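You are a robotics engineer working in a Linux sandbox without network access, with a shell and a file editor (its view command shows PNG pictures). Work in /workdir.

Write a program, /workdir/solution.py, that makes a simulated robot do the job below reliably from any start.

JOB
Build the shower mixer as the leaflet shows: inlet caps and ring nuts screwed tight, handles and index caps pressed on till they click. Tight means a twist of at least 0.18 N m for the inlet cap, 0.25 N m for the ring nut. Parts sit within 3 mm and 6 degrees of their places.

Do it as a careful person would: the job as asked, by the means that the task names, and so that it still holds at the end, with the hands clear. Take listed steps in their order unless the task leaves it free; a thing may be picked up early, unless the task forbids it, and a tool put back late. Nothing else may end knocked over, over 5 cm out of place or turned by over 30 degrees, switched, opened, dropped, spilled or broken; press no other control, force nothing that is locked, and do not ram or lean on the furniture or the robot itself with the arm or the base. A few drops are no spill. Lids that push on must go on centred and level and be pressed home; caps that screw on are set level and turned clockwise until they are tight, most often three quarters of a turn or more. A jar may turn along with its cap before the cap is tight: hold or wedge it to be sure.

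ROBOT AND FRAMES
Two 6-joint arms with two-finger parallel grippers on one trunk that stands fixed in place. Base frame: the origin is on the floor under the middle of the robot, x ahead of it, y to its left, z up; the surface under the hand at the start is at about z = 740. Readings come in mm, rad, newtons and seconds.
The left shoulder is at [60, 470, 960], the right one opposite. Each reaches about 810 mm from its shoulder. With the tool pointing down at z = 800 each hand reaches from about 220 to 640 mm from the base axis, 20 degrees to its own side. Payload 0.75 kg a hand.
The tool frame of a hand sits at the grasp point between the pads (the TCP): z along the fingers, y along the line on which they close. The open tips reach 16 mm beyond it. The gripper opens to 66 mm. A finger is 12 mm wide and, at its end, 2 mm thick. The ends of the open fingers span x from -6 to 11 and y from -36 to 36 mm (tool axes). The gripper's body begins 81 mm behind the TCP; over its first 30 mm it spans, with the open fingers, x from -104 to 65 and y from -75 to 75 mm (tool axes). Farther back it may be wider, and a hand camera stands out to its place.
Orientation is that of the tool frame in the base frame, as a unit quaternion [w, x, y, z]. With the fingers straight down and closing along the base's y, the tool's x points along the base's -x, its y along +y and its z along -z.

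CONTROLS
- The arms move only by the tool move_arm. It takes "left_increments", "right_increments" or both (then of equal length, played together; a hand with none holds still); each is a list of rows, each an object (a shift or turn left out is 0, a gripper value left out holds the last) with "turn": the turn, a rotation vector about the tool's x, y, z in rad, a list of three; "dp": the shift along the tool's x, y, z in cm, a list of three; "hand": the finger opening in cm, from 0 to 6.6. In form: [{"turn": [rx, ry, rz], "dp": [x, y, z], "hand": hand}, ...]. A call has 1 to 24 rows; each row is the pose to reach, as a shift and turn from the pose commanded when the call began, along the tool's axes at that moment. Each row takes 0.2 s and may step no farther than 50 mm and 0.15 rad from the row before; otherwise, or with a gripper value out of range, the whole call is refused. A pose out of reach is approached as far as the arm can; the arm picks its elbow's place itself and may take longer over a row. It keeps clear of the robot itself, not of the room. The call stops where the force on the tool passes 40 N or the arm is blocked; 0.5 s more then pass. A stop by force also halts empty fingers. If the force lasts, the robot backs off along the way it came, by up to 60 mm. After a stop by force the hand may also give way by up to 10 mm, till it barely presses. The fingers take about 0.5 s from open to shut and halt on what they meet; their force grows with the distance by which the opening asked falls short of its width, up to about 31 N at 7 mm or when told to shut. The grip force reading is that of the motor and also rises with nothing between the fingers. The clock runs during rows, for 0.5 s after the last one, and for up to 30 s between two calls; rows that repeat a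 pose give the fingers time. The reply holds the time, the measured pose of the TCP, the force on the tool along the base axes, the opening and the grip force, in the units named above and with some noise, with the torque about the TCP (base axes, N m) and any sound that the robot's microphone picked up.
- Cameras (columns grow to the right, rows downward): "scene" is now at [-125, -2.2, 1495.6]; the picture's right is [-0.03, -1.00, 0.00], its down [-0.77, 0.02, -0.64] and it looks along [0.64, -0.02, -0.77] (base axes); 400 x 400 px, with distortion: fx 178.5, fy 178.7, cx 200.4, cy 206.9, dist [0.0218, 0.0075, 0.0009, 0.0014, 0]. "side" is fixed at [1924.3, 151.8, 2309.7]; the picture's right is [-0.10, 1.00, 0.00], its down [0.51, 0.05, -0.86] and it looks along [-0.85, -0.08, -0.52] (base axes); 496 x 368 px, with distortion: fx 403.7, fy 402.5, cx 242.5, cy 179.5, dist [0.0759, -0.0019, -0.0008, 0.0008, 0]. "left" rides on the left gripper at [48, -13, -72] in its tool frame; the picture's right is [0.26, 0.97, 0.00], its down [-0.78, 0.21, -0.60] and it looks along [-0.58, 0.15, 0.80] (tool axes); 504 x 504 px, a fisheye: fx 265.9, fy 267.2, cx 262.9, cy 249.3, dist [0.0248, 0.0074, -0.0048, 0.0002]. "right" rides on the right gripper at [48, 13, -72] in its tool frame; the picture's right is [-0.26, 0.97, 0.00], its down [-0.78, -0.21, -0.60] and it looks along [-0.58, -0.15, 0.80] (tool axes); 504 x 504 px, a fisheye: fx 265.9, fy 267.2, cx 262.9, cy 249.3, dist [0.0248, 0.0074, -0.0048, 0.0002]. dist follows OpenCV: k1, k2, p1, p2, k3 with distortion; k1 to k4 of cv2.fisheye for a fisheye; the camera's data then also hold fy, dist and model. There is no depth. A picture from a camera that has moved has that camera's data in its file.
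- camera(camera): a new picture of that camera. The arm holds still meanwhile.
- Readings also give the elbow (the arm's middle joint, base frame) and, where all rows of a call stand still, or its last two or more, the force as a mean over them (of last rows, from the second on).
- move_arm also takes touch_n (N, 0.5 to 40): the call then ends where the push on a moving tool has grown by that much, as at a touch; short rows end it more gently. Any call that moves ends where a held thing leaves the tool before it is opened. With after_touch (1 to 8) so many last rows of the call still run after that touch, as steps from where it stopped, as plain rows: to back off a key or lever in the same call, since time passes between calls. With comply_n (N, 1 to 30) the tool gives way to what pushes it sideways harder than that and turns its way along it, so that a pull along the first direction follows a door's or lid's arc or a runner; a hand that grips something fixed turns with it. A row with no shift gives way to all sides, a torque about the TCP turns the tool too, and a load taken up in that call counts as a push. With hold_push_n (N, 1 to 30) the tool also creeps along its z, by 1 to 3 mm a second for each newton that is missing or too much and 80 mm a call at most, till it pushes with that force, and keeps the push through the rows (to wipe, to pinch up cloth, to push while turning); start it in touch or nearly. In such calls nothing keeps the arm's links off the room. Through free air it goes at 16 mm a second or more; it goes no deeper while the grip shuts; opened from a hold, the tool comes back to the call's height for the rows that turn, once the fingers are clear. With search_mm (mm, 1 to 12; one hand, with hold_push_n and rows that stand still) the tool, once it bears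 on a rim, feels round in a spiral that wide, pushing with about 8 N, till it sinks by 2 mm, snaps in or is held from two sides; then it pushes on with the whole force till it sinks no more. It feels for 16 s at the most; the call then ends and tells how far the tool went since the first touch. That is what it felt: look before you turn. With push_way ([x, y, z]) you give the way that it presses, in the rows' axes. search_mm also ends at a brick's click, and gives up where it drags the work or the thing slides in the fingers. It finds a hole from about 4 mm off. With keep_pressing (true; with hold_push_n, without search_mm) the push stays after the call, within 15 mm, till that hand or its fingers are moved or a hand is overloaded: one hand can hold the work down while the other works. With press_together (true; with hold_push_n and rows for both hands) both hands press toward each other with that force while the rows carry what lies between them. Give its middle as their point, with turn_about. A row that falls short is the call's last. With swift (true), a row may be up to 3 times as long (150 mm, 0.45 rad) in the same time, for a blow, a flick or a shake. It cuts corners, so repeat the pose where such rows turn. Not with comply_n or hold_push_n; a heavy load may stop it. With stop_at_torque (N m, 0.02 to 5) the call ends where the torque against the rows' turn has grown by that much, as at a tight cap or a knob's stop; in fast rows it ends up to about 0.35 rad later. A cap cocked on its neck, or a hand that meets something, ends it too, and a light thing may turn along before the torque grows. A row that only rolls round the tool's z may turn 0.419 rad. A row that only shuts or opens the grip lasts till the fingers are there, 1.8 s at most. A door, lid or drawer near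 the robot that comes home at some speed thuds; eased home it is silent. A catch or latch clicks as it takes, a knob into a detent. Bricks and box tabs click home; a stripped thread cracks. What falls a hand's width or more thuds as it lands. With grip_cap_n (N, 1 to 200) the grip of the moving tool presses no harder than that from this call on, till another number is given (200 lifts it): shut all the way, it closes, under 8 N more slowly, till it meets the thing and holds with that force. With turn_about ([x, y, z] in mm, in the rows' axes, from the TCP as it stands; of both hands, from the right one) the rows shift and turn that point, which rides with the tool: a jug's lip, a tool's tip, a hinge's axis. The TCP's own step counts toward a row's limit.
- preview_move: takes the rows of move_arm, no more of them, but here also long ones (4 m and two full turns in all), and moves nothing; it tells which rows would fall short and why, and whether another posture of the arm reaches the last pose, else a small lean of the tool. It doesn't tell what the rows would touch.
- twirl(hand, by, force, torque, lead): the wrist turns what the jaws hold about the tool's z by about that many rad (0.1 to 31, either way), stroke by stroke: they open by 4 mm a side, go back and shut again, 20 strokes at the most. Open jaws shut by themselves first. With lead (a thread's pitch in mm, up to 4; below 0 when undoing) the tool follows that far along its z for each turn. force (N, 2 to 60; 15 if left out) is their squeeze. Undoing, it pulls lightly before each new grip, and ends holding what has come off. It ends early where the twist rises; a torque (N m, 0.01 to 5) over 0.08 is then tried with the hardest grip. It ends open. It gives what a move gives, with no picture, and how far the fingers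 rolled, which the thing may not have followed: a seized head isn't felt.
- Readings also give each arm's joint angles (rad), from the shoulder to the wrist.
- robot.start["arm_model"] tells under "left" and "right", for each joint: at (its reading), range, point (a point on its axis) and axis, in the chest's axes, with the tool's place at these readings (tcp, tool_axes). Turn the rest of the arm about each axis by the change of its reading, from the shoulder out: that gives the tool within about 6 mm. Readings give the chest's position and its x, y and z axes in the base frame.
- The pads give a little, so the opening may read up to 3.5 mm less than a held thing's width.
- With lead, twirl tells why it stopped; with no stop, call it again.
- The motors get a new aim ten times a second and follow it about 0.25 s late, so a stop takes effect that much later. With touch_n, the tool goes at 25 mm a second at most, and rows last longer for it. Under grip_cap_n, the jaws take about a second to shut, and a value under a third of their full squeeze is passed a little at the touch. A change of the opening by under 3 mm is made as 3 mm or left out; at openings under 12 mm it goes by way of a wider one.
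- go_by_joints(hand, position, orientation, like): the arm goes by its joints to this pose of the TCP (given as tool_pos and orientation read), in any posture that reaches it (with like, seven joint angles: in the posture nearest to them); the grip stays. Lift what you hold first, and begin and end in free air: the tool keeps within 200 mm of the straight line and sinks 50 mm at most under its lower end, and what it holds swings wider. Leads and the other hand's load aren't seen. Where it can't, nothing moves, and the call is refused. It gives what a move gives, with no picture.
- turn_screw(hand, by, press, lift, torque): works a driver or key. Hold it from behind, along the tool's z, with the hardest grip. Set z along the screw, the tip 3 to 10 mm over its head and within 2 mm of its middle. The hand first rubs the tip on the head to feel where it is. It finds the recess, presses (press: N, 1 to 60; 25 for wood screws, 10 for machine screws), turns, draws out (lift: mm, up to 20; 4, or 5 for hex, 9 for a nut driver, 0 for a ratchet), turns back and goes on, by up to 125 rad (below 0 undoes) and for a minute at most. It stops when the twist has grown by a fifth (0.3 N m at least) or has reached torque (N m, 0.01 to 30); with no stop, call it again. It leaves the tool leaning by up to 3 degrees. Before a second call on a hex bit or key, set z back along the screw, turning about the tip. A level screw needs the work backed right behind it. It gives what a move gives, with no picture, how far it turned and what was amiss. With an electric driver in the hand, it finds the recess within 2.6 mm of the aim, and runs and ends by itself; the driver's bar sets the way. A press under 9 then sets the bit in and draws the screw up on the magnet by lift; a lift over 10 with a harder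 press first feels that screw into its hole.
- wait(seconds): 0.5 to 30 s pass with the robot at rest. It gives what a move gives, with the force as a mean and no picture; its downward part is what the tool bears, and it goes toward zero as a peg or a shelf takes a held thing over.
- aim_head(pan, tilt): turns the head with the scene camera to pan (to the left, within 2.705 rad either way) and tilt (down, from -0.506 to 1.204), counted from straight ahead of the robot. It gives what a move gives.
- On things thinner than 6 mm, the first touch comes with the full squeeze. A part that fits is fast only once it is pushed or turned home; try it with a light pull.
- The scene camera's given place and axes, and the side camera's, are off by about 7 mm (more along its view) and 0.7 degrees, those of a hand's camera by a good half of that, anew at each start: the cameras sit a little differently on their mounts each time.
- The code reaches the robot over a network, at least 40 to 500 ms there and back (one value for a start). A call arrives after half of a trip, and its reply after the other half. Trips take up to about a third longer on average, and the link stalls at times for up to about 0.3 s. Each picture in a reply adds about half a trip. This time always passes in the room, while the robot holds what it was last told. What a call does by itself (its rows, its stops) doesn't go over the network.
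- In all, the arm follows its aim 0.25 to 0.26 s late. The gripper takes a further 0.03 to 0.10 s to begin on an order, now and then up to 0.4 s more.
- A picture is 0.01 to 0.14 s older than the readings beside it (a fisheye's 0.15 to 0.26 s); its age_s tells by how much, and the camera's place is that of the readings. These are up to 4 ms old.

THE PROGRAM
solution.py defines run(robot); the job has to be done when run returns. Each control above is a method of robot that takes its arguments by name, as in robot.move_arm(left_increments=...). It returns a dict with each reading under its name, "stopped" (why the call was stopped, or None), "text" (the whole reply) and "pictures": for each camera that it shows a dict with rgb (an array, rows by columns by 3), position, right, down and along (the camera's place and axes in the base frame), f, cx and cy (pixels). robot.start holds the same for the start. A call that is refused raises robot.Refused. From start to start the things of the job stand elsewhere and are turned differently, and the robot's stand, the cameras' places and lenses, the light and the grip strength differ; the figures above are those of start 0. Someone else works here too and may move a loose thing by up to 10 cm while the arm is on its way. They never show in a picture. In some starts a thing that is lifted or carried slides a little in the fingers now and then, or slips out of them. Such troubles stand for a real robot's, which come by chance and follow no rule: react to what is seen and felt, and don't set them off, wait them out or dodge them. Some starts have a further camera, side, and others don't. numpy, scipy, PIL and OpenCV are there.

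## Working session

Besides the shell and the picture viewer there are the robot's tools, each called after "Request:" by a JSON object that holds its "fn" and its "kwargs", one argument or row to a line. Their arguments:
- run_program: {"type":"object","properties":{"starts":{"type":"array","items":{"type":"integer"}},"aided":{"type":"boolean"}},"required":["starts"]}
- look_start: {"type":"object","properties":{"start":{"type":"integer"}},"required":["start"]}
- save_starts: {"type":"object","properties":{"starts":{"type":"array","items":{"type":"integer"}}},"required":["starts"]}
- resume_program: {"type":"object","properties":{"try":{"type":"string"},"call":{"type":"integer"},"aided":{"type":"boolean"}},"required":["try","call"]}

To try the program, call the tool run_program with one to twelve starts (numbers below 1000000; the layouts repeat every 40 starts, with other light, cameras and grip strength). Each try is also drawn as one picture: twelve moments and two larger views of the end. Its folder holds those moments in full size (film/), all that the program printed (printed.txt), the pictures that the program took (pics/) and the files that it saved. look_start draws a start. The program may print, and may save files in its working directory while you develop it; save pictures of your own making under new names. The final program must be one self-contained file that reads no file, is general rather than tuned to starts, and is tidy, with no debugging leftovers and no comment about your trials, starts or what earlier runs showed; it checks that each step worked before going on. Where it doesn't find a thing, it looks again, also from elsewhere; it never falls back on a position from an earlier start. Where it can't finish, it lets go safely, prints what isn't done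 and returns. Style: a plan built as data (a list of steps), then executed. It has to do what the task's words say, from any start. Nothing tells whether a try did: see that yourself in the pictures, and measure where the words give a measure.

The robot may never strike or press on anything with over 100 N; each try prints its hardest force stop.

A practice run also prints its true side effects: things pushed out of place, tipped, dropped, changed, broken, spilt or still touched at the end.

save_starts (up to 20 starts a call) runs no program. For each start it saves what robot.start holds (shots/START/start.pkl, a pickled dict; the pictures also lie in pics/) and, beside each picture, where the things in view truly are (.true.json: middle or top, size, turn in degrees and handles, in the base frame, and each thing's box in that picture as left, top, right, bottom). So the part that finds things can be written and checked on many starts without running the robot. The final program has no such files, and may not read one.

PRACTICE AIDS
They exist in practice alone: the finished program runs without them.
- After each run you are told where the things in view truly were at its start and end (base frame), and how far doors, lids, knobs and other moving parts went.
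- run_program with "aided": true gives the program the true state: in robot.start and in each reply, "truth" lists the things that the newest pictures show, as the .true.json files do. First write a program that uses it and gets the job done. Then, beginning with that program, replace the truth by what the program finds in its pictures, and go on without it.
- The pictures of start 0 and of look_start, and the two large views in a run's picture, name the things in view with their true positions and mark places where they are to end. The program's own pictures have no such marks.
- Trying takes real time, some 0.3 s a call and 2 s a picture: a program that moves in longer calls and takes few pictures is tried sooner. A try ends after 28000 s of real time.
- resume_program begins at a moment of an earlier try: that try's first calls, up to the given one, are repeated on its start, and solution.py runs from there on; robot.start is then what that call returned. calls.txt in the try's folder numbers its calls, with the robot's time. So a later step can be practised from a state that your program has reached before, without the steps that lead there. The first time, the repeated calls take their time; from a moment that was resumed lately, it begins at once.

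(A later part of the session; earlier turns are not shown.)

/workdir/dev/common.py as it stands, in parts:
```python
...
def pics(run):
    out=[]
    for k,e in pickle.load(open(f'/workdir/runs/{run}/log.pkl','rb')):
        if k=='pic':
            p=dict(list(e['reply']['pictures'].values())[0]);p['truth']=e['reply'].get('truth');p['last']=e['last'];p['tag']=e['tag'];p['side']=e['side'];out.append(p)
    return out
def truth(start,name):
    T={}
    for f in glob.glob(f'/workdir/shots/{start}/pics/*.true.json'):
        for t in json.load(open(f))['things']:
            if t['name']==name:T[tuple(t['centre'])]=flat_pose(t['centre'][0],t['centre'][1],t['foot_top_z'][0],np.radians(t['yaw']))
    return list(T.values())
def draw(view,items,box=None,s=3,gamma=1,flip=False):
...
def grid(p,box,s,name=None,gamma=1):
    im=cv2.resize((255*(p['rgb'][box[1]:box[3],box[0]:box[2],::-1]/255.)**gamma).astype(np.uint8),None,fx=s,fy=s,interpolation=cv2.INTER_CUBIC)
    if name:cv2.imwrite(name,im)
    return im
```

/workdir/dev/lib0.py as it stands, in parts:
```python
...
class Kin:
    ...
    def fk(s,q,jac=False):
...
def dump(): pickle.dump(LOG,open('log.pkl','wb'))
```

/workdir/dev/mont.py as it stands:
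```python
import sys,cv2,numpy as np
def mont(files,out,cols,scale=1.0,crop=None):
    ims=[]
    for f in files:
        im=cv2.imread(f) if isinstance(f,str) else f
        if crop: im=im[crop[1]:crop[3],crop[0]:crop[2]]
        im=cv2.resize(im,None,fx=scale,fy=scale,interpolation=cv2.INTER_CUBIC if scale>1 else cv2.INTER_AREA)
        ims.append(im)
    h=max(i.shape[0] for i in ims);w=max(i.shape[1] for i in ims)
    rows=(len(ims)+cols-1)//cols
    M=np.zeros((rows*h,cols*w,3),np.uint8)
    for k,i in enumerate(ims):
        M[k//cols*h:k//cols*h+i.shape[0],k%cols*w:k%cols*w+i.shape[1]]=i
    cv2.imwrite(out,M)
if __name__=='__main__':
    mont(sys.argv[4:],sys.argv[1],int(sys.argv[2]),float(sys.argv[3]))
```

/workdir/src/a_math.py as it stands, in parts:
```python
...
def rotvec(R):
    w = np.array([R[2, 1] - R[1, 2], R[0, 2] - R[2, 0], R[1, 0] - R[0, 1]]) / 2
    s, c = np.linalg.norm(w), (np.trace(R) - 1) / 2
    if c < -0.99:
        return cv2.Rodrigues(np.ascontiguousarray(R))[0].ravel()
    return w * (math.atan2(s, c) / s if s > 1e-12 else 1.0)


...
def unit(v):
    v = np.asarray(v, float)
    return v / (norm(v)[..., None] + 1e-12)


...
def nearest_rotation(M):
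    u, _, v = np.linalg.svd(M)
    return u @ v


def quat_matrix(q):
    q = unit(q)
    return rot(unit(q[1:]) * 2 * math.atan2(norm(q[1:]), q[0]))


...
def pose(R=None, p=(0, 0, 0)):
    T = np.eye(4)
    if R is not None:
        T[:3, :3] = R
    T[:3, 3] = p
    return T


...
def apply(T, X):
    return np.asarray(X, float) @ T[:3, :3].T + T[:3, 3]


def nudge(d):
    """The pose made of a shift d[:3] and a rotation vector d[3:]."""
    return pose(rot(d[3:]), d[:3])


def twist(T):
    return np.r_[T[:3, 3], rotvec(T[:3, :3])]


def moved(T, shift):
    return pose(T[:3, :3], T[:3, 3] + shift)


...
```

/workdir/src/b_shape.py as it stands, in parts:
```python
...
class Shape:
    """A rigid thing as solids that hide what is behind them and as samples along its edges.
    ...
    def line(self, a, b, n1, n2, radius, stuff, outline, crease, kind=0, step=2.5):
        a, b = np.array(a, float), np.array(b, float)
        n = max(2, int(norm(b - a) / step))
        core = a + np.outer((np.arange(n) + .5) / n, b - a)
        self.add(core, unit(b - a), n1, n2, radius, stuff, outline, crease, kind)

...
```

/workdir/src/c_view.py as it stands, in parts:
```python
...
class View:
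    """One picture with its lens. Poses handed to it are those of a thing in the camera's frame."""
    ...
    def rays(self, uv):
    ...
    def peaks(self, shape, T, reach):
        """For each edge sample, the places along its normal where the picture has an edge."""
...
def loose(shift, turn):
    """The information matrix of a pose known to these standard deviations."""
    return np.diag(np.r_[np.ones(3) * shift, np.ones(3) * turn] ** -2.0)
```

```bash
cd /workdir/dev && cat > f3.py <<'E'
from common import *
from scipy.optimize import least_squares
def mount(p):
    l=p['last'];s=p['side'];return inv(pose(quat_matrix(l[s+'_orientation']),l[s+'_tool_pos']))@View(p).given
g0=np.array([4.77,0,16, -4.77,0,16, -22,6.5,-48, 4.9,1,16, 14,17,-30.])
def lines(g,gap):
    A,B,C,D,E=g.reshape(5,3);out=[]
    for s in(-1,1):
        f=lambda p:np.array([p[0],s*(gap/2+p[1]),p[2]])
        out+=[(f(A*.85+B*.15),f(B*.85+A*.15),[0,-s,1]),(f(B*.97+C*.03),f(C),[-1,-s,0]),(f(D*.95+E*.05),f(E),[1,s,0.5])]
    return out
def make(g,gap):
    s=Shape()
    for a,b,n in lines(g,gap):s.line(a,b,unit(np.array([48,0,-72])-a),unit(np.array(n,float)),0,DARK,1,1,3,1.5)
    return s
cams=[]
for st in (0,1,4,12,22,34):
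    P=[p for p in pics(f'007_start{st}') if p['tag']=='fingers']
    for ps in (P[:2],P[5:7]):cams.append([[View(p) for p in ps],inv(mount(ps[0])),inv(mount(ps[0]))])
g=g0.copy()
for it in range(4):
    obs=[]
    for c in cams:
        if it==0:
            c[1]=c[0][0].fit(make(g,66),c[1],loose(5,0.007),(12,10,8,6,4,3,2)).pose
        for v,gap in zip(c[0],(66,45)):
            X,uv,n,w,ids,place,h=v.peaks(make(g,gap),c[1],8 if it<2 else 3)
            k=h.argmax(1);i=np.arange(len(k));ok=h[i,k]>0.8
            obs.append((v.rays((uv+n*place[i,k][:,None])[ok]),ids[ok].astype(int),gap))
    def res(x):
        r=[]
        for k,(ray,ids,gap) in enumerate(obs):
            T=cams[k//2][2]@nudge(x[15+k//2*6:21+k//2*6]);L=lines(x[:15],gap)
            N=np.array([unit(np.cross(apply(T,a),apply(T,b))) for a,b,_ in L])
            r+=list(dot(N[ids],ray)*266)
        for k in range(12):
            d=twist(inv(cams[k][2]@nudge(x[15+k*6:21+k*6]))@cams[k][2]);m=inv(cams[k][2])[:3,3]
            r+=[*((inv(cams[k][2]@nudge(x[15+k*6:21+k*6]))[:3,3]-m)/8),*(d[3:]/0.012)]
        return np.r_[r,(x[:15]-g0)/3,(x[2]-16)*10,(x[5]-16)*10,(x[0]+x[3])*10,(x[8]+48)*5,(x[11]-16)*5,(x[14]+30)*5,(x[0]-4.77)*3,(x[1]-x[4])*5]
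    s=least_squares(res,np.r_[g,np.concatenate([twist(inv(c[2])@c[1]) for c in cams])],loss='soft_l1',f_scale=0.5,x_scale='jac',max_nfev=30)
    g=s.x[:15]
    for k,c in enumerate(cams):c[1]=c[2]@nudge(s.x[15+k*6:21+k*6])
    print(g.reshape(5,3).round(2).tolist(),np.median(np.abs(s.fun)))
ims=[]
for c in cams:
    f=c[0][0].fit(make(g,66),c[2],loose(5,0.007),(12,10,8,6,4,3,2,1.2,0.8))
    print(inv(c[1])[:3,3]-inv(c[2])[:3,3],np.degrees(rotvec(c[2][:3,:3]@c[1][:3,:3].T)),'single',apply(inv(c[1])@f.pose,[0,0,10])-[0,0,10],round(f.support,2))
    ims.append(draw(c[0][0],[(make(g,66),c[1])],'auto',700))
mont(ims[2:6],'m.png',2)
E
python3 f3.py; python3 t4.py | grep ' 1 rms'
```

```text
[[4.7, 0.06, 16.02], [-4.69, -0.21, 15.98], [-29.53, 7.29, -48.0], [4.55, 2.57, 16.0], [14.33, 21.1, -30.0]] 0.14759418182072911
[[4.72, 0.02, 16.01], [-4.72, -0.09, 15.99], [-28.61, 6.81, -48.0], [4.78, 2.64, 16.0], [14.33, 21.73, -30.0]] 0.1044452478382325
[[4.73, -0.0, 16.0], [-4.72, -0.04, 15.99], [-28.01, 6.43, -48.0], [4.9, 2.36, 16.0], [14.23, 22.02, -30.0]] 0.07212220483532722
[[4.73, -0.01, 16.0], [-4.72, -0.05, 16.0], [-28.0, 6.43, -48.0], [4.9, 2.35, 16.0], [14.24, 22.01, -30.0]] 0.06934689339139849
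[-0.82  1.95 -4.03] [-0.11  0.28 -0.22] single [-0.03  0.01  0.07] 0.88
[ 0.53  3.24 -8.95] [0.1  0.1  0.03] single [ 0.04  0.02 -0.03] 0.87
[ 0.24 -2.94 -7.63] [ 0.12  0.17 -0.53] single [ 0.01 -0.01 -0.01] 0.89
[-4.08 -3.41 -0.71] [ 0.22 -0.17 -0.02] single [ 0.05 -0.   -0.  ] 0.86
[-2.6  -3.41  1.26] [-0.37  0.08  0.06] single [-0.05 -0.01  0.08] 0.86
[-6.95 -0.74 -1.61] [-0.73 -0.42  0.54] single [-0.1   0.03  0.05] 0.89
[-6.83 -1.08  4.15] [ 0.19  0.56 -0.01] single [0.01 0.01 0.08] 0.86
[-7.   -4.33  4.34] [ 0.17 -0.39  0.16] single [ 0.02 -0.    0.05] 0.88
[-7.96 -4.15  1.  ] [-0.38  0.11 -0.45] single [-0.04 -0.02  0.04] 0.87
[ 0.61 -2.1   2.21] [ 0.21 -0.03  0.21] single [0.05 0.02 0.02] 0.84
[ 0.68 -0.3  -3.94] [-0.14 -0.15  0.17] single [-0.    0.03  0.03] 0.88
[ 3.11 -0.94  1.88] [-0.15 -0.14  0.23] single [-0.03  0.02  0.07] 0.83
0 l 1 rms [0.16 0.15 0.24 0.15 0.23 0.08] off [ 0.1 -0.1 -0.2 -0.2 -0.3  1.6] cam [ 2.7  0.9 -3.9] [0.2 0.1 0. ] g [-0.2  0.6 -0.5] 
0 r 1 rms [0.18 0.17 0.21 0.08 0.1  0.1 ] off [-0.9 -0.2 -0.2  2.7  0.5  1.2] cam [ 1.3  1.2 -8.9] [0.2 0.1 0.1] g [-0.3  0.4  0.9] 
1 l 1 rms [0.34 0.43 0.29 0.18 0.27 0.14] off [ 0.7 -2.6  1.9 -0.2 -2.6  6.5] cam [-1.1 -0.  -5.8] [ 0.3 -0.3 -0.3] g [ 1.2 -0.8  0. ] 
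1 r 1 rms [0.19 0.36 0.19 0.14 0.13 0.12] off [ 2.4  1.4 -1.1 -6.8  0.1 -3.1] cam [-3.3  2.9  0.1] [ 0.3 -0.1 -0.1] g [-0.4 -0.4  1.5] 
4 l 1 rms [0.18 0.18 0.13 0.21 0.13 0.11] off [-0.4 -0.5  0.1  1.2  0.3  0.8] cam [-2.4 -1.   0.1] [-0.3 -0.  -0. ] g [ 0.3 -0.2 -0.2] 
4 r 1 rms [0.15 0.12 0.13 0.09 0.17 0.05] off [ 0.9 -0.1  0.2 -1.8 -0.8 -2.8] cam [-0.5  3.6  0.4] [-0.6  0.1  0. ] g [-0.1  0.2 -0.2] 
12 l 1 rms [0.42 0.62 0.26 0.16 0.16 0.12] off [-0.3 -2.7  3.1  2.7 -3.   2.6] cam [-1.4  1.2  4.5] [0.2 0.2 0.1] g [ 1.2 -1.5 -0.7] 
12 r 1 rms [0.34 0.31 0.21 0.19 0.17 0.11] off [-0.7 -0.9  1.7  2.7 -1.5 -6.4] cam [-3.3  2.5  5.3] [ 0.2 -0.1 -0.2] g [ 0.2 -0.6 -1. ] 
22 l 1 rms [0.23 0.17 0.16 0.17 0.13 0.08] off [ 0.9  0.4 -0.4 -2.1 -0.4  1.3] cam [-4.3  2.8  3.2] [-0.1 -0.2 -0.1] g [-0.4  0.8  0.1] 
22 r 1 rms [0.18 0.19 0.21 0.13 0.09 0.11] off [ 1.  -0.8  0.8 -1.8 -1.2  0.3] cam [-2.9 -3.7 -0.9] [0.2 0.  0.1] g [ 0.7 -0.9 -0.2] 
34 l 1 rms [0.63 0.52 0.36 0.15 0.23 0.15] off [-1.3 -3.5  3.   4.4 -2.2  1.7] cam [ 0.8 -4.2 -1.4] [-0.1 -0.2 -0.2] g [ 1.5 -1.9  0.2] 
34 r 1 rms [0.18 0.23 0.31 0.11 0.09 0.08] off [-1.1 -0.3  0.5  2.8  0.3 -1.5] cam [-2.  -6.2 -2.7] [-0.3  0.   0. ] g [-0.1 -0.3  0.1] 
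```

View /workdir/dev/m.png

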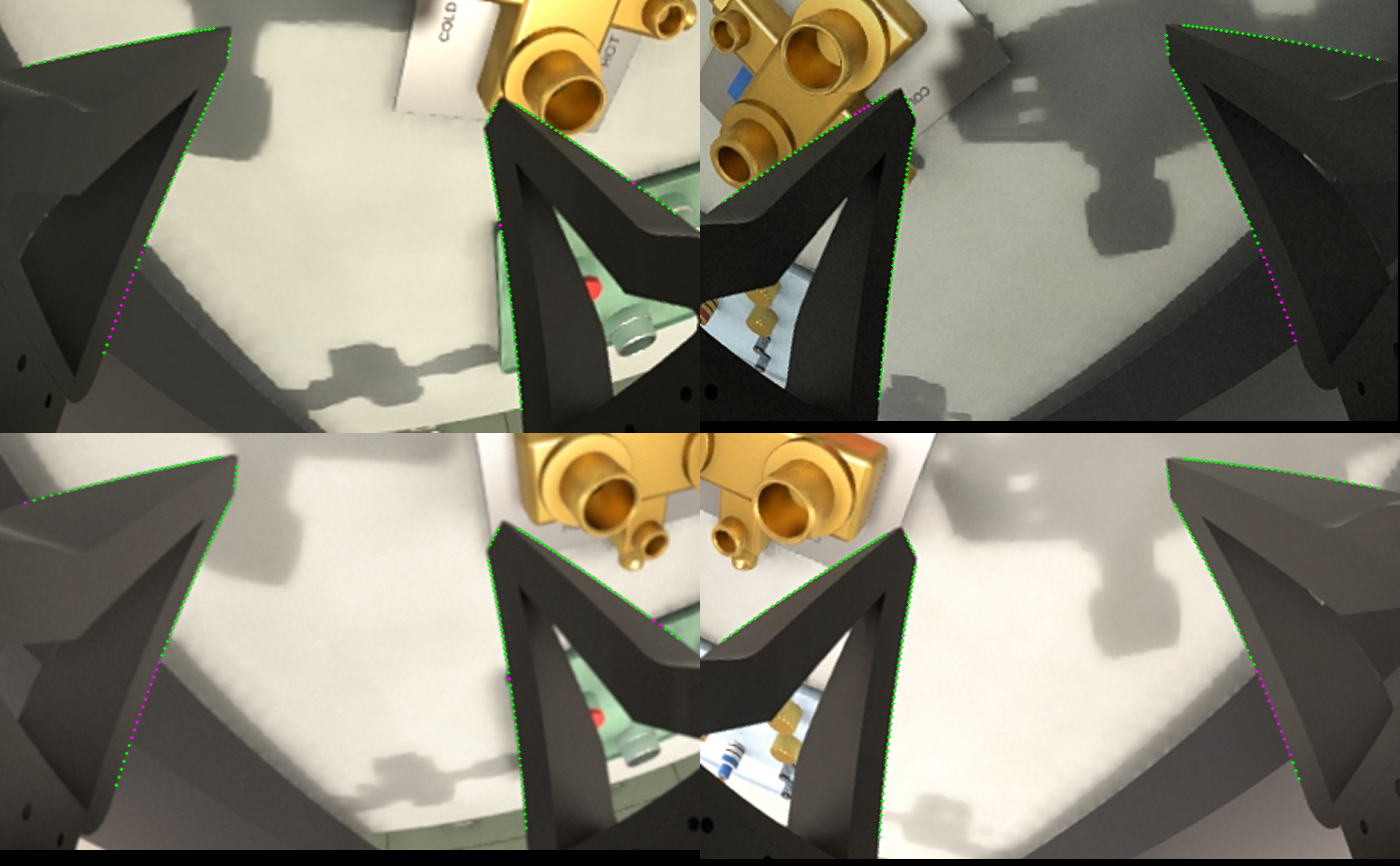

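```bash
cd /workdir/dev && cat >> f3.py <<'E'
pickle.dump([inv(c[1]) for c in cams],open('mounts.pkl','wb'))
E
python3 f3.py >/dev/null; cat > t5.py <<'E'
from common import *
from scipy.optimize import least_squares
import lib0
O=pickle.load(open('bodyfits.pkl','rb'));M=pickle.load(open('mounts.pkl','rb'))
J=lib0.J;k=0;data=[]
for st in (0,1,4,12,22,34):
  start=pickle.load(open(f'/workdir/shots/{st}/start.pkl','rb'));Tw=truth(st,'mixer body')[0]
  for side in('left','right'):
    K=lib0.Kin(start,side)
    D=[o for o in O if o[0]==st and o[1]['side']==side and o[3]>0.5]
    rows=[]
    for _,p,T,s in D:
        l=p['last'];q=np.array(l[side+'_joint angles'])[J]
        Tt=pose(quat_matrix(l[side+'_orientation']),l[side+'_tool_pos'])
        rows.append((q,Tt,Tw@inv(T),K.fk(q,True)[2]))
    data.append((st,side,K,rows,M[k],Tw));k+=1
pickle.dump(data,open('calib.pkl','wb'))
for st,side,K,rows,X,Tw in data:
    def res(x,mode):
        r=[]
        for q,Tt,Tc,Jm in rows:
            g=-Jm[2]/500
            e=x[:6]+np.r_[0,x[15]*g[1],x[16]*g[2],0,x[17]*g[4],0]*(mode>0)
            p0,R0=K.fk(q);p1,R1=K.fk(q+e)
            P=pose(R1@R0.T@Tt[:3,:3],Tt[:3,3]+p1-p0)@nudge(x[6:12])@X
            W=Tw@nudge(np.r_[x[12],x[13],x[18],x[19],x[20],x[14]])@inv(Tw)@Tc
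            tgt=apply(Tw,[0,0,45]);d=apply(P@inv(W),tgt)-tgt
            r+=[*d/0.3,*rotvec(P[:3,:3]@W[:3,:3].T)/0.004]
        return np.r_[r,x[:6]/0.07,x[6:9]/5,x[9:12]/0.003,x[12:14]/(0.4 if mode<2 else 3),x[14]/0.006,x[15:18]/0.03,x[18]/(0.1 if mode<2 else 3),x[19:21]/(0.0005 if mode<2 else 0.01)]
    for mode in(0,1,2):
        s=least_squares(res,np.zeros(21),args=(mode,),x_scale='jac');r=s.fun[:6*len(rows)].reshape(-1,6)*np.r_[[.3]*3,[.004*57.3]*3]
        print(st,side[0],mode,'rms',np.sqrt((r**2).mean(0))[:3],'off',np.degrees(s.x[:6]).round(1),'tip',s.x[6:9].round(1),'g',np.degrees(s.x[15:18]).round(1),'body',s.x[[12,13,18]].round(1),np.degrees(s.x[19:21]).round(1))
E
python3 t5.py
```

```text
0 l 0 rms [0.14 0.13 0.26] off [ 0.1 -0.1 -0.  -0.2 -0.2  1.2] tip [ 3.   0.1 -0.1] g [-0. -0. -0.] body [0.2 0.1 0. ] [-0.  0.]
0 l 1 rms [0.13 0.12 0.24] off [ 0.1  0.3 -0.5 -0.2 -0.3  1.2] tip [ 3.   0.1 -0.3] g [-0.3  0.8 -0.9] body [0.2 0.1 0. ] [-0.  0.]
0 l 2 rms [0.12 0.11 0.23] off [-0.   0.2 -0.5 -0.2 -0.   1.2] tip [ 3.   0.1 -1.4] g [-0.2  0.5 -1. ] body [-0.5  1.4  0.9] [-0.   0.2]
0 r 0 rms [0.16 0.18 0.2 ] off [-0.9 -0.2 -0.2  2.7  0.7  1.2] tip [ 3.2 -0.1 -0.4] g [0. 0. 0.] body [-0. -0.  0.] [ 0. -0.]
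0 r 1 rms [0.15 0.17 0.19] off [-0.9  0.1 -0.3  2.7  0.6  1.2] tip [ 3.2 -0.1  0.2] g [-0.3  0.2  0.7] body [-0.1 -0.  -0. ] [ 0. -0.]
0 r 2 rms [0.12 0.17 0.14] off [-0.8  0.2 -0.5  2.5  0.6  1.1] tip [ 3.1 -0.  -0.1] g [-0.3  0.5  0.2] body [-1.1 -0.1 -0.1] [ 0.1 -0.3]
1 l 0 rms [0.31 0.35 0.41] off [ 0.7 -0.8  0.8 -0.2 -2.4  6. ] tip [3.3 0.6 1.4] g [ 0. -0. -0.] body [-0.7 -1.5  0. ] [ 0. -0.]
1 l 1 rms [0.29 0.35 0.27] off [ 0.7 -2.2  1.7 -0.2 -2.5  6. ] tip [3.3 0.6 1.3] g [ 1.1 -1.  -0.3] body [-0.5 -1.1  0. ] [ 0. -0.]
1 l 2 rms [0.16 0.17 0.24] off [ 0.5 -0.8  0.2 -0.4 -2.2  5.9] tip [ 3.1  0.3 -0. ] g [ 0.5 -0.5 -0.4] body [ 0.7 -4.7 -0.2] [ 0.1 -0.3]
1 r 0 rms [0.14 0.33 0.2 ] off [ 2.4  0.8 -0.9 -6.7 -0.1 -3.2] tip [ 2.9  0.2 -0.8] g [ 0. -0. -0.] body [-1.2  0.3 -0. ] [ 0. -0.]
1 r 1 rms [0.15 0.29 0.18] off [ 2.4  1.1 -0.8 -6.7 -0.1 -3.2] tip [ 3.   0.2 -0.1] g [-0.3 -0.4  1.6] body [-1.   0.2 -0. ] [-0. -0.]
1 r 2 rms [0.07 0.14 0.16] off [ 2.2  0.4 -0.  -6.6 -0.4 -3. ] tip [3.1 0.2 0.1] g [-0.1 -0.   0.2] body [-3.1 -0.8 -0. ] [ 0.2 -0.3]
4 l 0 rms [0.18 0.2  0.15] off [-0.4 -0.2 -0.   1.2  0.3  0.9] tip [ 3.1  0.2 -0.5] g [-0. -0. -0.] body [ 0.1 -0.  -0. ] [ 0. -0.]
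4 l 1 rms [0.18 0.18 0.13] off [-0.4 -0.5  0.1  1.2  0.3  0.9] tip [ 3.1  0.2 -0.8] g [ 0.3 -0.2 -0.4] body [ 0. -0. -0.] [ 0. -0.]
4 l 2 rms [0.15 0.15 0.15] off [-0.4 -0.3 -0.2  1.1  0.1  0.9] tip [3.1 0.2 0.1] g [ 0.1  0.1 -0.2] body [ 1.3 -1.   0.1] [-0.1 -0.2]
4 r 0 rms [0.14 0.11 0.13] off [ 0.9 -0.2  0.2 -1.7 -0.8 -3.5] tip [ 3.2  0.  -0.1] g [-0. -0.  0.] body [0.1 0.1 0. ] [0. 0.]
4 r 1 rms [0.14 0.1  0.12] off [ 0.9  0.2  0.  -1.7 -0.7 -3.5] tip [ 3.2  0.  -0.6] g [-0.2  0.2 -0.3] body [0.1 0.1 0. ] [0. 0.]
4 r 2 rms [0.12 0.1  0.12] off [ 0.8  0.3 -0.2 -1.6 -0.6 -3.5] tip [ 3.2 -0.  -0.9] g [-0.2  0.1 -0.2] body [ 1.  -0.5 -0.1] [0.  0.1]
12 l 0 rms [0.44 0.57 0.41] off [-0.2 -1.2  1.8  2.6 -2.7  2.3] tip [ 3.1  0.5 -0.1] g [ 0. -0. -0.] body [-1.5 -0.7  0. ] [-0. -0.]
12 l 1 rms [0.36 0.54 0.23] off [-0.3 -2.8  3.1  2.7 -2.7  2.2] tip [ 3.1  0.3 -1.5] g [ 1.4 -2.  -0.3] body [-1.3 -0.6  0. ] [ 0. -0.]
12 l 2 rms [0.11 0.17 0.18] off [-0.6 -0.7  0.3  2.7 -1.7  2.1] tip [ 2.8 -0.1 -2. ] g [ 0.9 -1.4 -0.3] body [-4.8 -5.8 -1.2] [ 0.1 -0.4]
12 r 0 rms [0.29 0.29 0.32] off [-0.7 -1.   1.3  2.6 -1.4 -6.6] tip [3.1 0.3 0.7] g [-0.  0.  0.] body [ 0.5 -0.8  0. ] [0. 0.]
12 r 1 rms [0.3  0.27 0.2 ] off [-0.7 -1.   1.7  2.7 -1.3 -6.8] tip [ 3.2  0.3 -1.7] g [ 0.3 -1.  -0.6] body [ 0.4 -0.8  0. ] [0. 0.]
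12 r 2 rms [0.16 0.19 0.18] off [-0.6 -0.   0.7  2.7 -1.1 -6.7] tip [ 3.   0.4 -2.1] g [ 0.2 -1.   0. ] body [ 2.5 -2.6 -1.6] [0.2 0.1]
22 l 0 rms [0.2  0.17 0.2 ] off [ 0.9  0.1 -0.  -2.  -0.4  0.9] tip [ 3.1  0.1 -0.4] g [ 0. -0.  0.] body [ 0.3 -0.1  0. ] [-0.  0.]
22 l 1 rms [0.19 0.16 0.16] off [ 0.9  0.5 -0.5 -2.  -0.4  0.9] tip [ 3.1  0.1 -0.1] g [-0.4  0.8 -0. ] body [ 0.4 -0.1  0. ] [-0.  0.]
22 l 2 rms [0.1  0.11 0.16] off [ 0.8  0.7 -0.8 -1.8 -0.4  0.8] tip [ 3.1  0.2 -0.1] g [-0.5  0.9  0.2] body [ 0.8 -0.7 -0.4] [-0.3  0.1]
22 r 0 rms [0.2  0.22 0.23] off [ 1.   0.   0.  -1.7 -1.2  0.1] tip [ 3.3  0.1 -0.6] g [-0.  0.  0.] body [ 0.1  0.5 -0. ] [-0.  0.]
22 r 1 rms [0.17 0.19 0.2 ] off [ 1.  -0.9  0.9 -1.7 -1.2  0.1] tip [ 3.2  0.1 -0.8] g [ 0.7 -1.  -0.1] body [0.1 0.3 0. ] [-0.  0.]
22 r 2 rms [0.14 0.16 0.2 ] off [ 0.8 -0.5  0.2 -1.6 -1.2  0.1] tip [ 3.2  0.1 -0.3] g [ 0.5 -0.5 -0.1] body [ 1.8  1.4 -0.1] [0.1 0.2]
34 l 0 rms [0.61 0.39 0.45] off [-1.2 -1.3  1.1  4.3 -1.8  2. ] tip [ 3.8 -0.2  3.9] g [ 0.  0. -0.] body [ 1.8  1.5 -0. ] [-0.  0.]
34 l 1 rms [0.56 0.45 0.33] off [-1.2 -3.1  2.7  4.3 -2.1  2. ] tip [ 3.7 -0.4  4. ] g [ 1.4 -1.9  0. ] body [1.3 1.1 0. ] [-0.  0.]
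34 l 2 rms [0.17 0.16 0.27] off [-1.2  0.5 -0.7  4.1 -1.7  2.2] tip [ 3.   0.4 -1. ] g [-0.2  0.3 -1.2] body [ 3.8  6.5 -1.8] [-0.   0.4]
34 r 0 rms [0.18 0.2  0.31] off [-1.1 -0.4  0.2  2.8  0.4 -1.7] tip [ 3.2  0.4 -0.2] g [-0.  0.  0.] body [-0.3  0.2  0. ] [-0. -0.]
34 r 1 rms [0.18 0.19 0.3 ] off [-1.1 -0.2  0.4  2.8  0.4 -1.7] tip [ 3.3  0.5 -0.6] g [-0.1 -0.4  0.2] body [-0.3  0.2  0. ] [-0. -0.]
34 r 2 rms [0.17 0.15 0.27] off [-0.8  0.2  0.2  2.6  0.6 -1.8] tip [ 3.2  0.5 -1. ] g [-0.2 -0.6  0.5] body [-1.4 -0.7 -0.7] [ 0.1 -0.3]
```

```bash
cd /workdir/dev && cat > fr2.py <<'E'
from common import *
for st in (0,12):
  L=pickle.load(open(f'/workdir/runs/007_start{st}/log.pkl','rb'))
  G=[e for k,e in L if k=='go' and 'joint' in e and e['side']=='left']
  q0=G[10]['qc']
  for j in range(6):
    g=[e for e in G if e['joint']==j]
    print(st,j,' '.join('%d:%d'%(round((e['qc'][j]-q0[j])*1e3),round((e['q'][j]-q0[j])*1e3)) for e in g))
  print('shoulder while others move',[int(round((e['q'][1]-q0[1])*1e3)) for e in G if e['joint']!=1])
  print('elbow',[int(round((e['q'][2]-q0[2])*1e3)) for e in G if e['joint']!=2])
print(G[0]['reply']['text'])
E
python3 fr2.py
```

```text
0 0 40:34 20:22 10:14 5:8 0:3 -5:0 0:0 10:8 20:19 30:29 0:7
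0 1 80:65 60:70 40:69 30:65 20:55 10:42 0:37 -10:23 0:21 10:21 20:21 30:21 40:30 50:42 0:37
0 2 80:67 60:65 40:44 30:37 20:32 10:20 0:6 -10:-3 0:-3 10:4 20:23 30:32 40:35 50:42 0:16
0 3 40:34 20:25 10:9 5:6 0:2 -5:-4 0:-1 10:6 20:18 30:30 0:2
0 4 40:36 20:26 10:13 5:5 0:3 -5:-7 0:-2 10:7 20:13 30:29 0:7
0 5 40:36 20:23 10:19 5:9 0:5 -5:2 0:2 10:5 20:21 30:24 0:2
shoulder while others move [-12, -10, -8, -7, -7, -7, -7, -7, -5, -5, -5, 32, 32, 32, 30, 30, 30, 30, 30, 28, 28, 27, 27, 27, 25, 25, 25, 25, 23, 23, 23, 23, 23, 21, 21, 21, 21, 21, 21, 20, 20, 20, 20, 20, 20, 18, 18, 18, 18, 18, 18, 18, 16, 16, 16, 16, 16, 16, 16]
elbow [9, 8, 6, 2, 2, 2, 1, 1, 1, 1, 1, 1, -1, -1, -1, 1, -1, -1, -1, -1, 1, -1, 1, -1, -1, -1, 8, 6, 6, 6, 6, 6, 6, 6, 6, 6, 4, 4, 4, 4, 4, 4, 2, 2, 2, 2, 2, 1, 1, 1, 2, 2, 2, 2, 2, 1, 1, 1, 1]
12 0 40:36 20:21 10:12 5:5 0:3 -5:-2 0:-2 10:7 20:15 30:26 0:5
12 1 80:56 60:58 40:58 30:58 20:51 10:42 0:37 -10:21 0:18 10:16 20:16 30:18 40:27 50:39 0:39
12 2 80:65 60:63 40:42 30:30 20:27 10:13 0:6 -10:-8 0:-6 10:6 20:18 30:30 40:35 50:46 0:6
12 3 40:41 20:23 10:16 5:9 0:6 -5:2 0:1 10:6 20:20 30:30 0:8
12 4 40:39 20:26 10:18 5:6 0:6 -5:6 0:0 10:7 20:12 30:23 0:6
12 5 40:34 20:23 10:6 5:6 0:1 -5:-6 0:-6 10:1 20:9 30:25 0:6
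shoulder while others move [-13, -10, -10, -10, -7, -7, -7, -7, -7, -7, -5, 34, 30, 30, 30, 30, 30, 30, 28, 28, 28, 27, 27, 25, 25, 25, 25, 25, 25, 23, 23, 23, 23, 21, 21, 21, 21, 20, 20, 20, 20, 20, 20, 18, 18, 18, 18, 18, 18, 16, 16, 16, 16, 16, 14, 14, 14, 14, 14]
elbow [8, 2, -1, -1, -5, -5, -5, -5, -5, -5, -3, 9, 9, 9, 9, 8, 6, 4, 2, 6, 6, 6, 6, 6, 6, 2, 1, -3, -3, -3, -3, 1, 1, 1, 1, 2, 2, 2, 1, 1, 1, -1, -6, -6, -6, -6, -6, -5, -1, -1, -1, -1, -1, -1, 1, 1, -1, -1, -1]
clock: 95.5
left_tool_pos: [363.3, 48.7, 885.0]
left_orientation: [0.0, 0.018, 1.0, -0.005]
left_force: [-8.9, 13.2, -1.1]
left_moment: [-0.17, -0.12, -0.02]
left_finger_gap: 66.1
left_grip_force: 0.1
left_joint angles: [0.944, 0.648, 0.0, 1.189, 0.007, 1.3, 0.906]
left_elbow: [194.0, 285.1, 1162.9]
right_tool_pos: [327.3, -330.0, 954.1]
right_orientation: [-0.003, 0.002, 1.0, 0.002]
right_force: [-0.1, -0.2, -0.1]
right_moment: [-0.01, -0.02, -0.02]
right_finger_gap: 66.1
right_grip_force: 0.0
right_joint angles: [0.478, -0.117, 0.0, 2.068, 0.009, 1.197, 0.476]
right_elbow: [80.9, -458.9, 1264.8]
left joints allow a turn about the tool's z of: [3.84, -2.094]
chest position: [0.1, 0.1, 960.0]
chest axes: [[1.0, 0.0, 0.0], [0.0, 1.0, 0.0], [0.0, 0.0, 1.0]]
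head pan, tilt: [0.016, 0.782]
```

```bash
cd /workdir/dev && cat > v0.py <<'E'
from common import *
P=pics('005_start0')
ims=[grid(P[i],(60,0,460,380),1.25) for i in (11,12,13,14,15,16,17,18,19,20,21)]
mont(ims,'m.png',4)
E
python3 v0.py
```

```text
(no output)
```

View /workdir/dev/m.png

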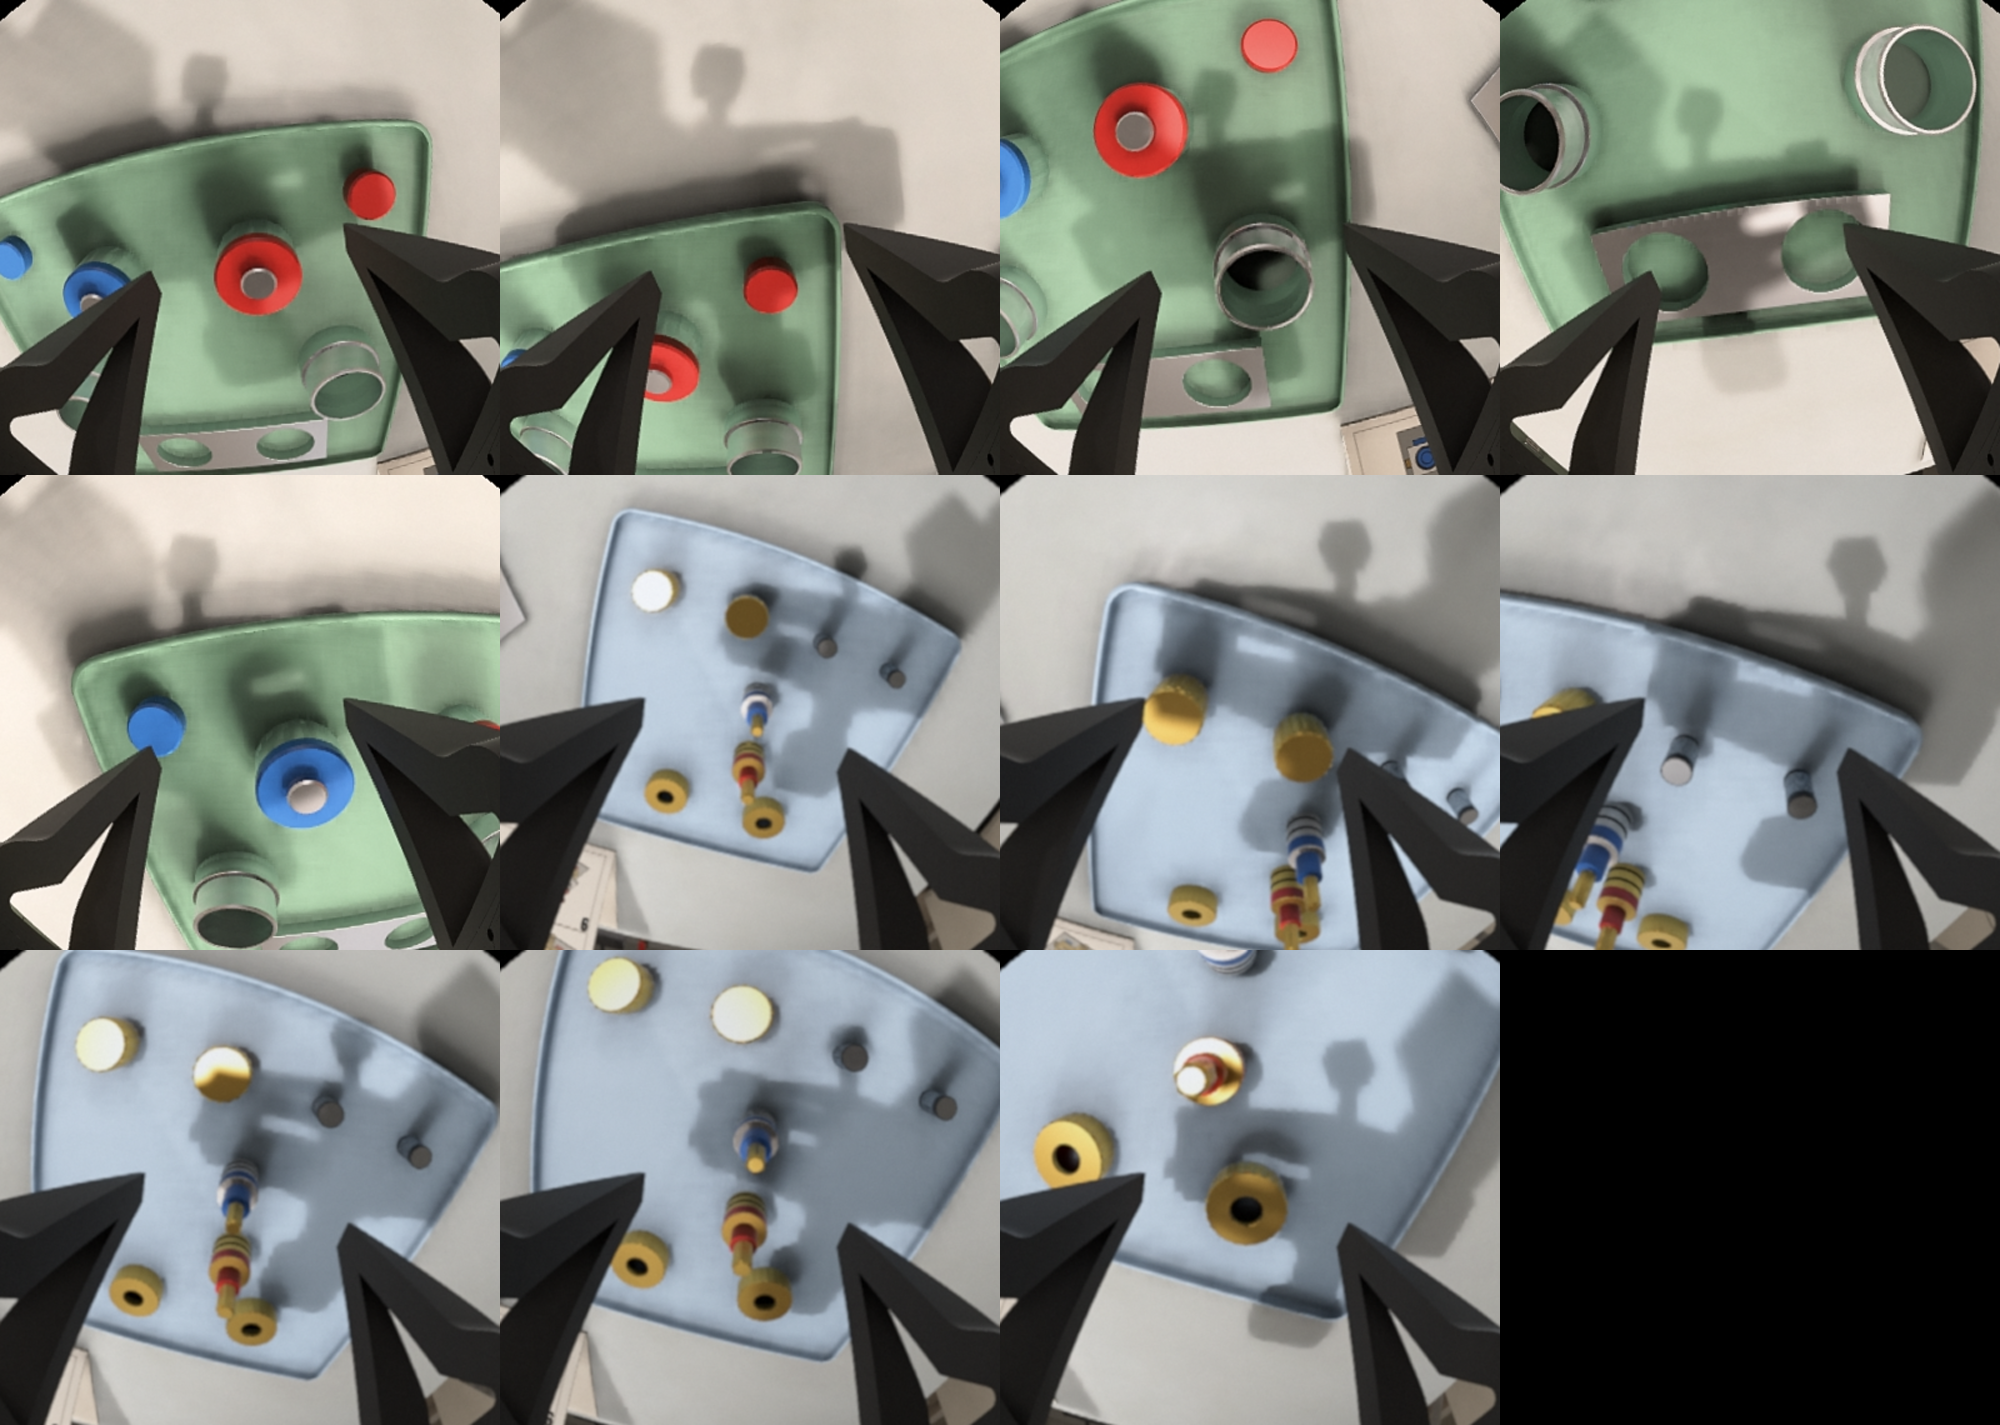

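```bash
cd /workdir/dev && cat > f4.py <<'E'
from common import *
M=pickle.load(open('mounts.pkl','rb'));P=[p for p in pics('007_start0') if p['tag']=='fingers']
C=moved(M[1],[3.1,0,0]);v=View(P[5])
def bp(uv,gap,off=None):
    d=v.rays(np.array(uv,float))@C[:3,:3].T;n=np.array([0,-1,0.104]);c=gap/2+0.104*16
    if off is not None:n=np.array([0,-1.,0]);c=gap/2+off
    X=C[:3,3]+d*((c-C[:3,3]@n)/(d@n))[:,None];X[:,1]=-X[:,1]-gap/2;return X
print(bp([(97,291),(75,292),(58,297),(49,312),(48,330),(58,357),(38,402),(143,441),(146,420),(157,420),(164.5,409)],66))
print(bp([(130,277),(100,282),(80,293),(72,315),(73,340),(82,355),(62,408)],10,27.2))
E
python3 f4.py; python3 - <<'E'
import json,glob
import numpy as np
R=[]
for s in range(40):
    T={}
    for f in glob.glob(f'/workdir/shots/{s}/pics/*.true.json'):
        for t in json.load(open(f))['things']:T[(t['name'],tuple(t['centre']))]=t
    g=lambda n:[t for k,t in T.items() if k[0]==n]
    b=g('mixer body')[0];print(s,[round(x) for x in b['centre'][:2]],round(b['yaw']),[([round(x) for x in t['centre'][:2]],round(t['yaw'])) for n in('cartridge tray','trim tray') for t in g(n)],end=' | ' if s%2==0 else '\n')
print(b)
E
```

```text
[[ 19.     5.7  -38.8 ]
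 [ 24.13   6.26 -44.23]
 [ 27.01   6.73 -48.72]
 [ 26.66   7.18 -53.02]
 [ 24.37   7.52 -56.3 ]
 [ 18.6    7.85 -59.48]
 [ 17.77   9.04 -70.88]
 [-20.56   8.51 -65.85]
 [-18.88   7.82 -59.15]
 [-24.31   7.6  -57.1 ]
 [-26.54   7.08 -52.1 ]]
[[ 16.03  27.2  -31.54]
 [ 23.5   27.2  -41.45]
 [ 26.51  27.2  -48.17]
 [ 25.41  27.2  -53.56]
 [ 22.31  27.2  -57.68]
 [ 18.64  27.2  -58.86]
 [ 18.17  27.2  -71.06]]
0 [488, 41] -54 [] | 1 [455, 31] 68 []
2 [538, -12] -123 [([523, -303], -92)] | 3 [565, -39] 154 []
4 [494, 4] -2 [] | 5 [562, 49] -102 [([525, -255], -94)]
6 [558, 3] -82 [] | 7 [568, 65] 18 []
8 [553, -66] 138 [([545, 245], -89), ([537, -355], -93)] | 9 [545, 89] -101 []
10 [565, 70] 10 [] | 11 [549, 86] 50 []
12 [487, -1] 111 [] | 13 [553, 9] 87 []
14 [502, 30] 100 [] | 15 [550, 60] -165 []
16 [607, 110] -32 [] | 17 [534, -2] 145 [([540, 337], -94), ([549, -276], -92)]
18 [555, -29] 156 [] | 19 [497, 76] -21 []
20 [534, 40] 96 [([550, 330], -90), ([532, -286], -98)] | 21 [545, -35] 30 []
22 [469, 40] -30 [([541, 339], -89), ([530, -253], -100)] | 23 [545, 27] 35 []
24 [565, 1] -48 [] | 25 [553, 84] -99 []
26 [502, -37] 26 [([583, -304], -96)] | 27 [594, 56] 8 []
28 [460, 72] -167 [] | 29 [506, -46] 167 []
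30 [561, 26] 78 [([540, -290], -94)] | 31 [558, 105] 79 []
32 [576, 49] -14 [] | 33 [544, 19] 60 []
34 [458, 61] -85 [] | 35 [547, 2] 77 []
36 [508, 91] 138 [] | 37 [462, 77] -7 []
38 [571, 9] 7 [] | 39 [513, 85] -138 []
{'name': 'mixer body', 'centre': [513.0, 85.0, 769.0], 'size': [176.0, 154.0, 58.0], 'yaw': -138.0, 'tilt': 0, 'foot_top_z': [740.0, 798.0], 'box': [145, 141, 268, 254]}
```

```bash
cd /workdir/dev && cat > t6.py <<'E'
from common import *
import lib0
for st in (0,12,34):
  start=pickle.load(open(f'/workdir/shots/{st}/start.pkl','rb'))
  P=pics(f'007_start{st}')
  for s in('left','right'):
    K=lib0.Kin(start,s);A=[];B=[];C=[]
    for p in P:
        if p['side']!=s:continue
        l=p['last'];Tt=pose(quat_matrix(l[s+'_orientation']),l[s+'_tool_pos']);G=pose(nearest_rotation(np.array([p['right'],p['down'],p['along']]).T),p['position'])
        pp,RR=K.fk(np.array(l[s+'_joint angles'])[lib0.J]);Tq=pose(RR,pp)
        A.append(twist(inv(Tt)@G));B.append(twist(inv(Tq)@G));C.append(twist(inv(Tq)@Tt))
    k=np.r_[1,1,1,1e3,1e3,1e3]
    l=start;p=start['pictures'][s];Tt=pose(quat_matrix(l[s+'_orientation']),l[s+'_tool_pos']);G=pose(nearest_rotation(np.array([p['right'],p['down'],p['along']]).T),p['position'])
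    print(st,s,'start',twist(inv(Tt)@G)*k)
    for n,X in(('tool->cam',A),('fk->cam',B),('fk->tool',C)):print('   ',n,np.mean(X,0)*k,np.std(X,0)*k)
print(start['arm_model']['left'])
E
python3 t6.py
```

```text
0 left start [  47.98  -12.78  -71.95 -545.79 -419.1  1262.6 ]
    tool->cam [  48.34  -12.59  -71.84 -545.26 -418.2  1263.02] [0.41 0.25 0.17 1.01 1.54 0.93]
    fk->cam [  48.27  -12.55  -71.7  -544.59 -418.04 1263.93] [0.33 0.33 0.33 1.05 1.21 0.79]
    fk->tool [-0.04 -0.01  0.17  0.16  0.63  0.84] [0.31 0.31 0.36 0.95 0.9  1.28]
0 right start [  48.01   13.66  -72.9  -449.33 -585.66 1757.49]
    tool->cam [  47.89   12.74  -72.61 -448.47 -582.58 1757.64] [0.24 0.48 0.19 1.63 1.1  0.77]
    fk->cam [  47.96   12.8   -72.46 -448.12 -582.9  1758.02] [0.34 0.52 0.33 1.37 0.84 1.04]
    fk->tool [0.08 0.02 0.16 0.26 0.07 0.49] [0.29 0.2  0.31 1.04 0.92 1.09]
12 left start [  48.53  -12.28  -71.54 -544.04 -417.7  1264.61]
    tool->cam [  48.57  -12.81  -72.02 -543.38 -419.12 1263.81] [0.21 0.35 0.22 1.13 0.74 0.75]
    fk->cam [  48.53  -12.93  -71.99 -543.47 -418.7  1264.29] [0.39 0.54 0.36 0.91 0.92 0.71]
    fk->tool [-0.01 -0.11  0.03 -0.41  0.32  0.31] [0.37 0.41 0.4  0.83 0.98 1.05]
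12 right start [  48.79   13.08  -72.64 -446.68 -580.85 1758.23]
    tool->cam [  48.27   12.98  -72.85 -447.71 -582.12 1759.34] [0.43 0.23 0.18 1.14 0.77 0.74]
    fk->cam [  48.41   13.08  -72.74 -448.   -582.11 1759.54] [0.54 0.29 0.25 0.77 0.87 0.66]
    fk->tool [ 0.12  0.11  0.1  -0.22 -0.19  0.15] [0.32 0.23 0.28 0.91 0.77 1.12]
34 left start [  48.23  -13.14  -71.97 -543.07 -415.91 1264.02]
    tool->cam [  48.12  -12.91  -71.86 -544.06 -417.41 1263.49] [0.21 0.36 0.13 0.99 0.93 0.78]
    fk->cam [  48.04  -12.99  -71.86 -544.16 -417.61 1263.83] [0.33 0.54 0.33 1.05 0.78 0.87]
    fk->tool [-0.09 -0.09 -0.   -0.07 -0.16  0.37] [0.29 0.3  0.35 1.21 0.83 0.87]
34 right start [  48.16   12.06  -72.49 -449.   -580.33 1759.16]
    tool->cam [  48.61   12.5   -72.89 -449.17 -581.95 1758.41] [0.45 0.34 0.18 0.97 1.48 1.03]
    fk->cam [  48.64   12.54  -73.05 -448.88 -582.41 1758.92] [0.52 0.5  0.25 1.16 1.38 0.88]
    fk->tool [ 0.04 -0.01 -0.16  0.27 -0.04  0.65] [0.38 0.41 0.3  0.98 1.12 1.16]
{'at': [0.91001, 0.31468, 0.0, 1.30359, -0.00052, 1.53798, 0.90862], 'range': [[-3.05433, 3.05433], [-1.81514, 1.22173], [0.0, 0.0], [0.03491, 3.10669], [-3.05433, 3.05433], [-1.8326, 2.19911], [-3.05433, 3.05433]], 'point': [[60.0, 470.0, -48.0], [60.0, 470.0, 0.0], [60.0, 470.0, 0.0], [151.8, 352.0, 266.8], [274.4, 194.2, 257.3], [335.7, 115.4, 252.6], [334.8, 116.6, 147.9]], 'axis': [[0.0, 0.0, -1.0], [0.7895, 0.6137, 0.0], [0.0, 0.0, 0.0], [0.7895, 0.6137, 0.0], [-0.613, 0.7886, 0.0475], [0.7895, 0.6137, 0.0005], [0.0086, -0.0119, 0.9999]], 'slides': [False, False, False, False, False, False, False], 'tcp': [334.0, 117.8, 52.9], 'tool_axes': [[-1.0, 0.0005, 0.0079], [0.0006, 0.9999, 0.0119], [-0.0078, 0.0119, -0.9999]]}
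```

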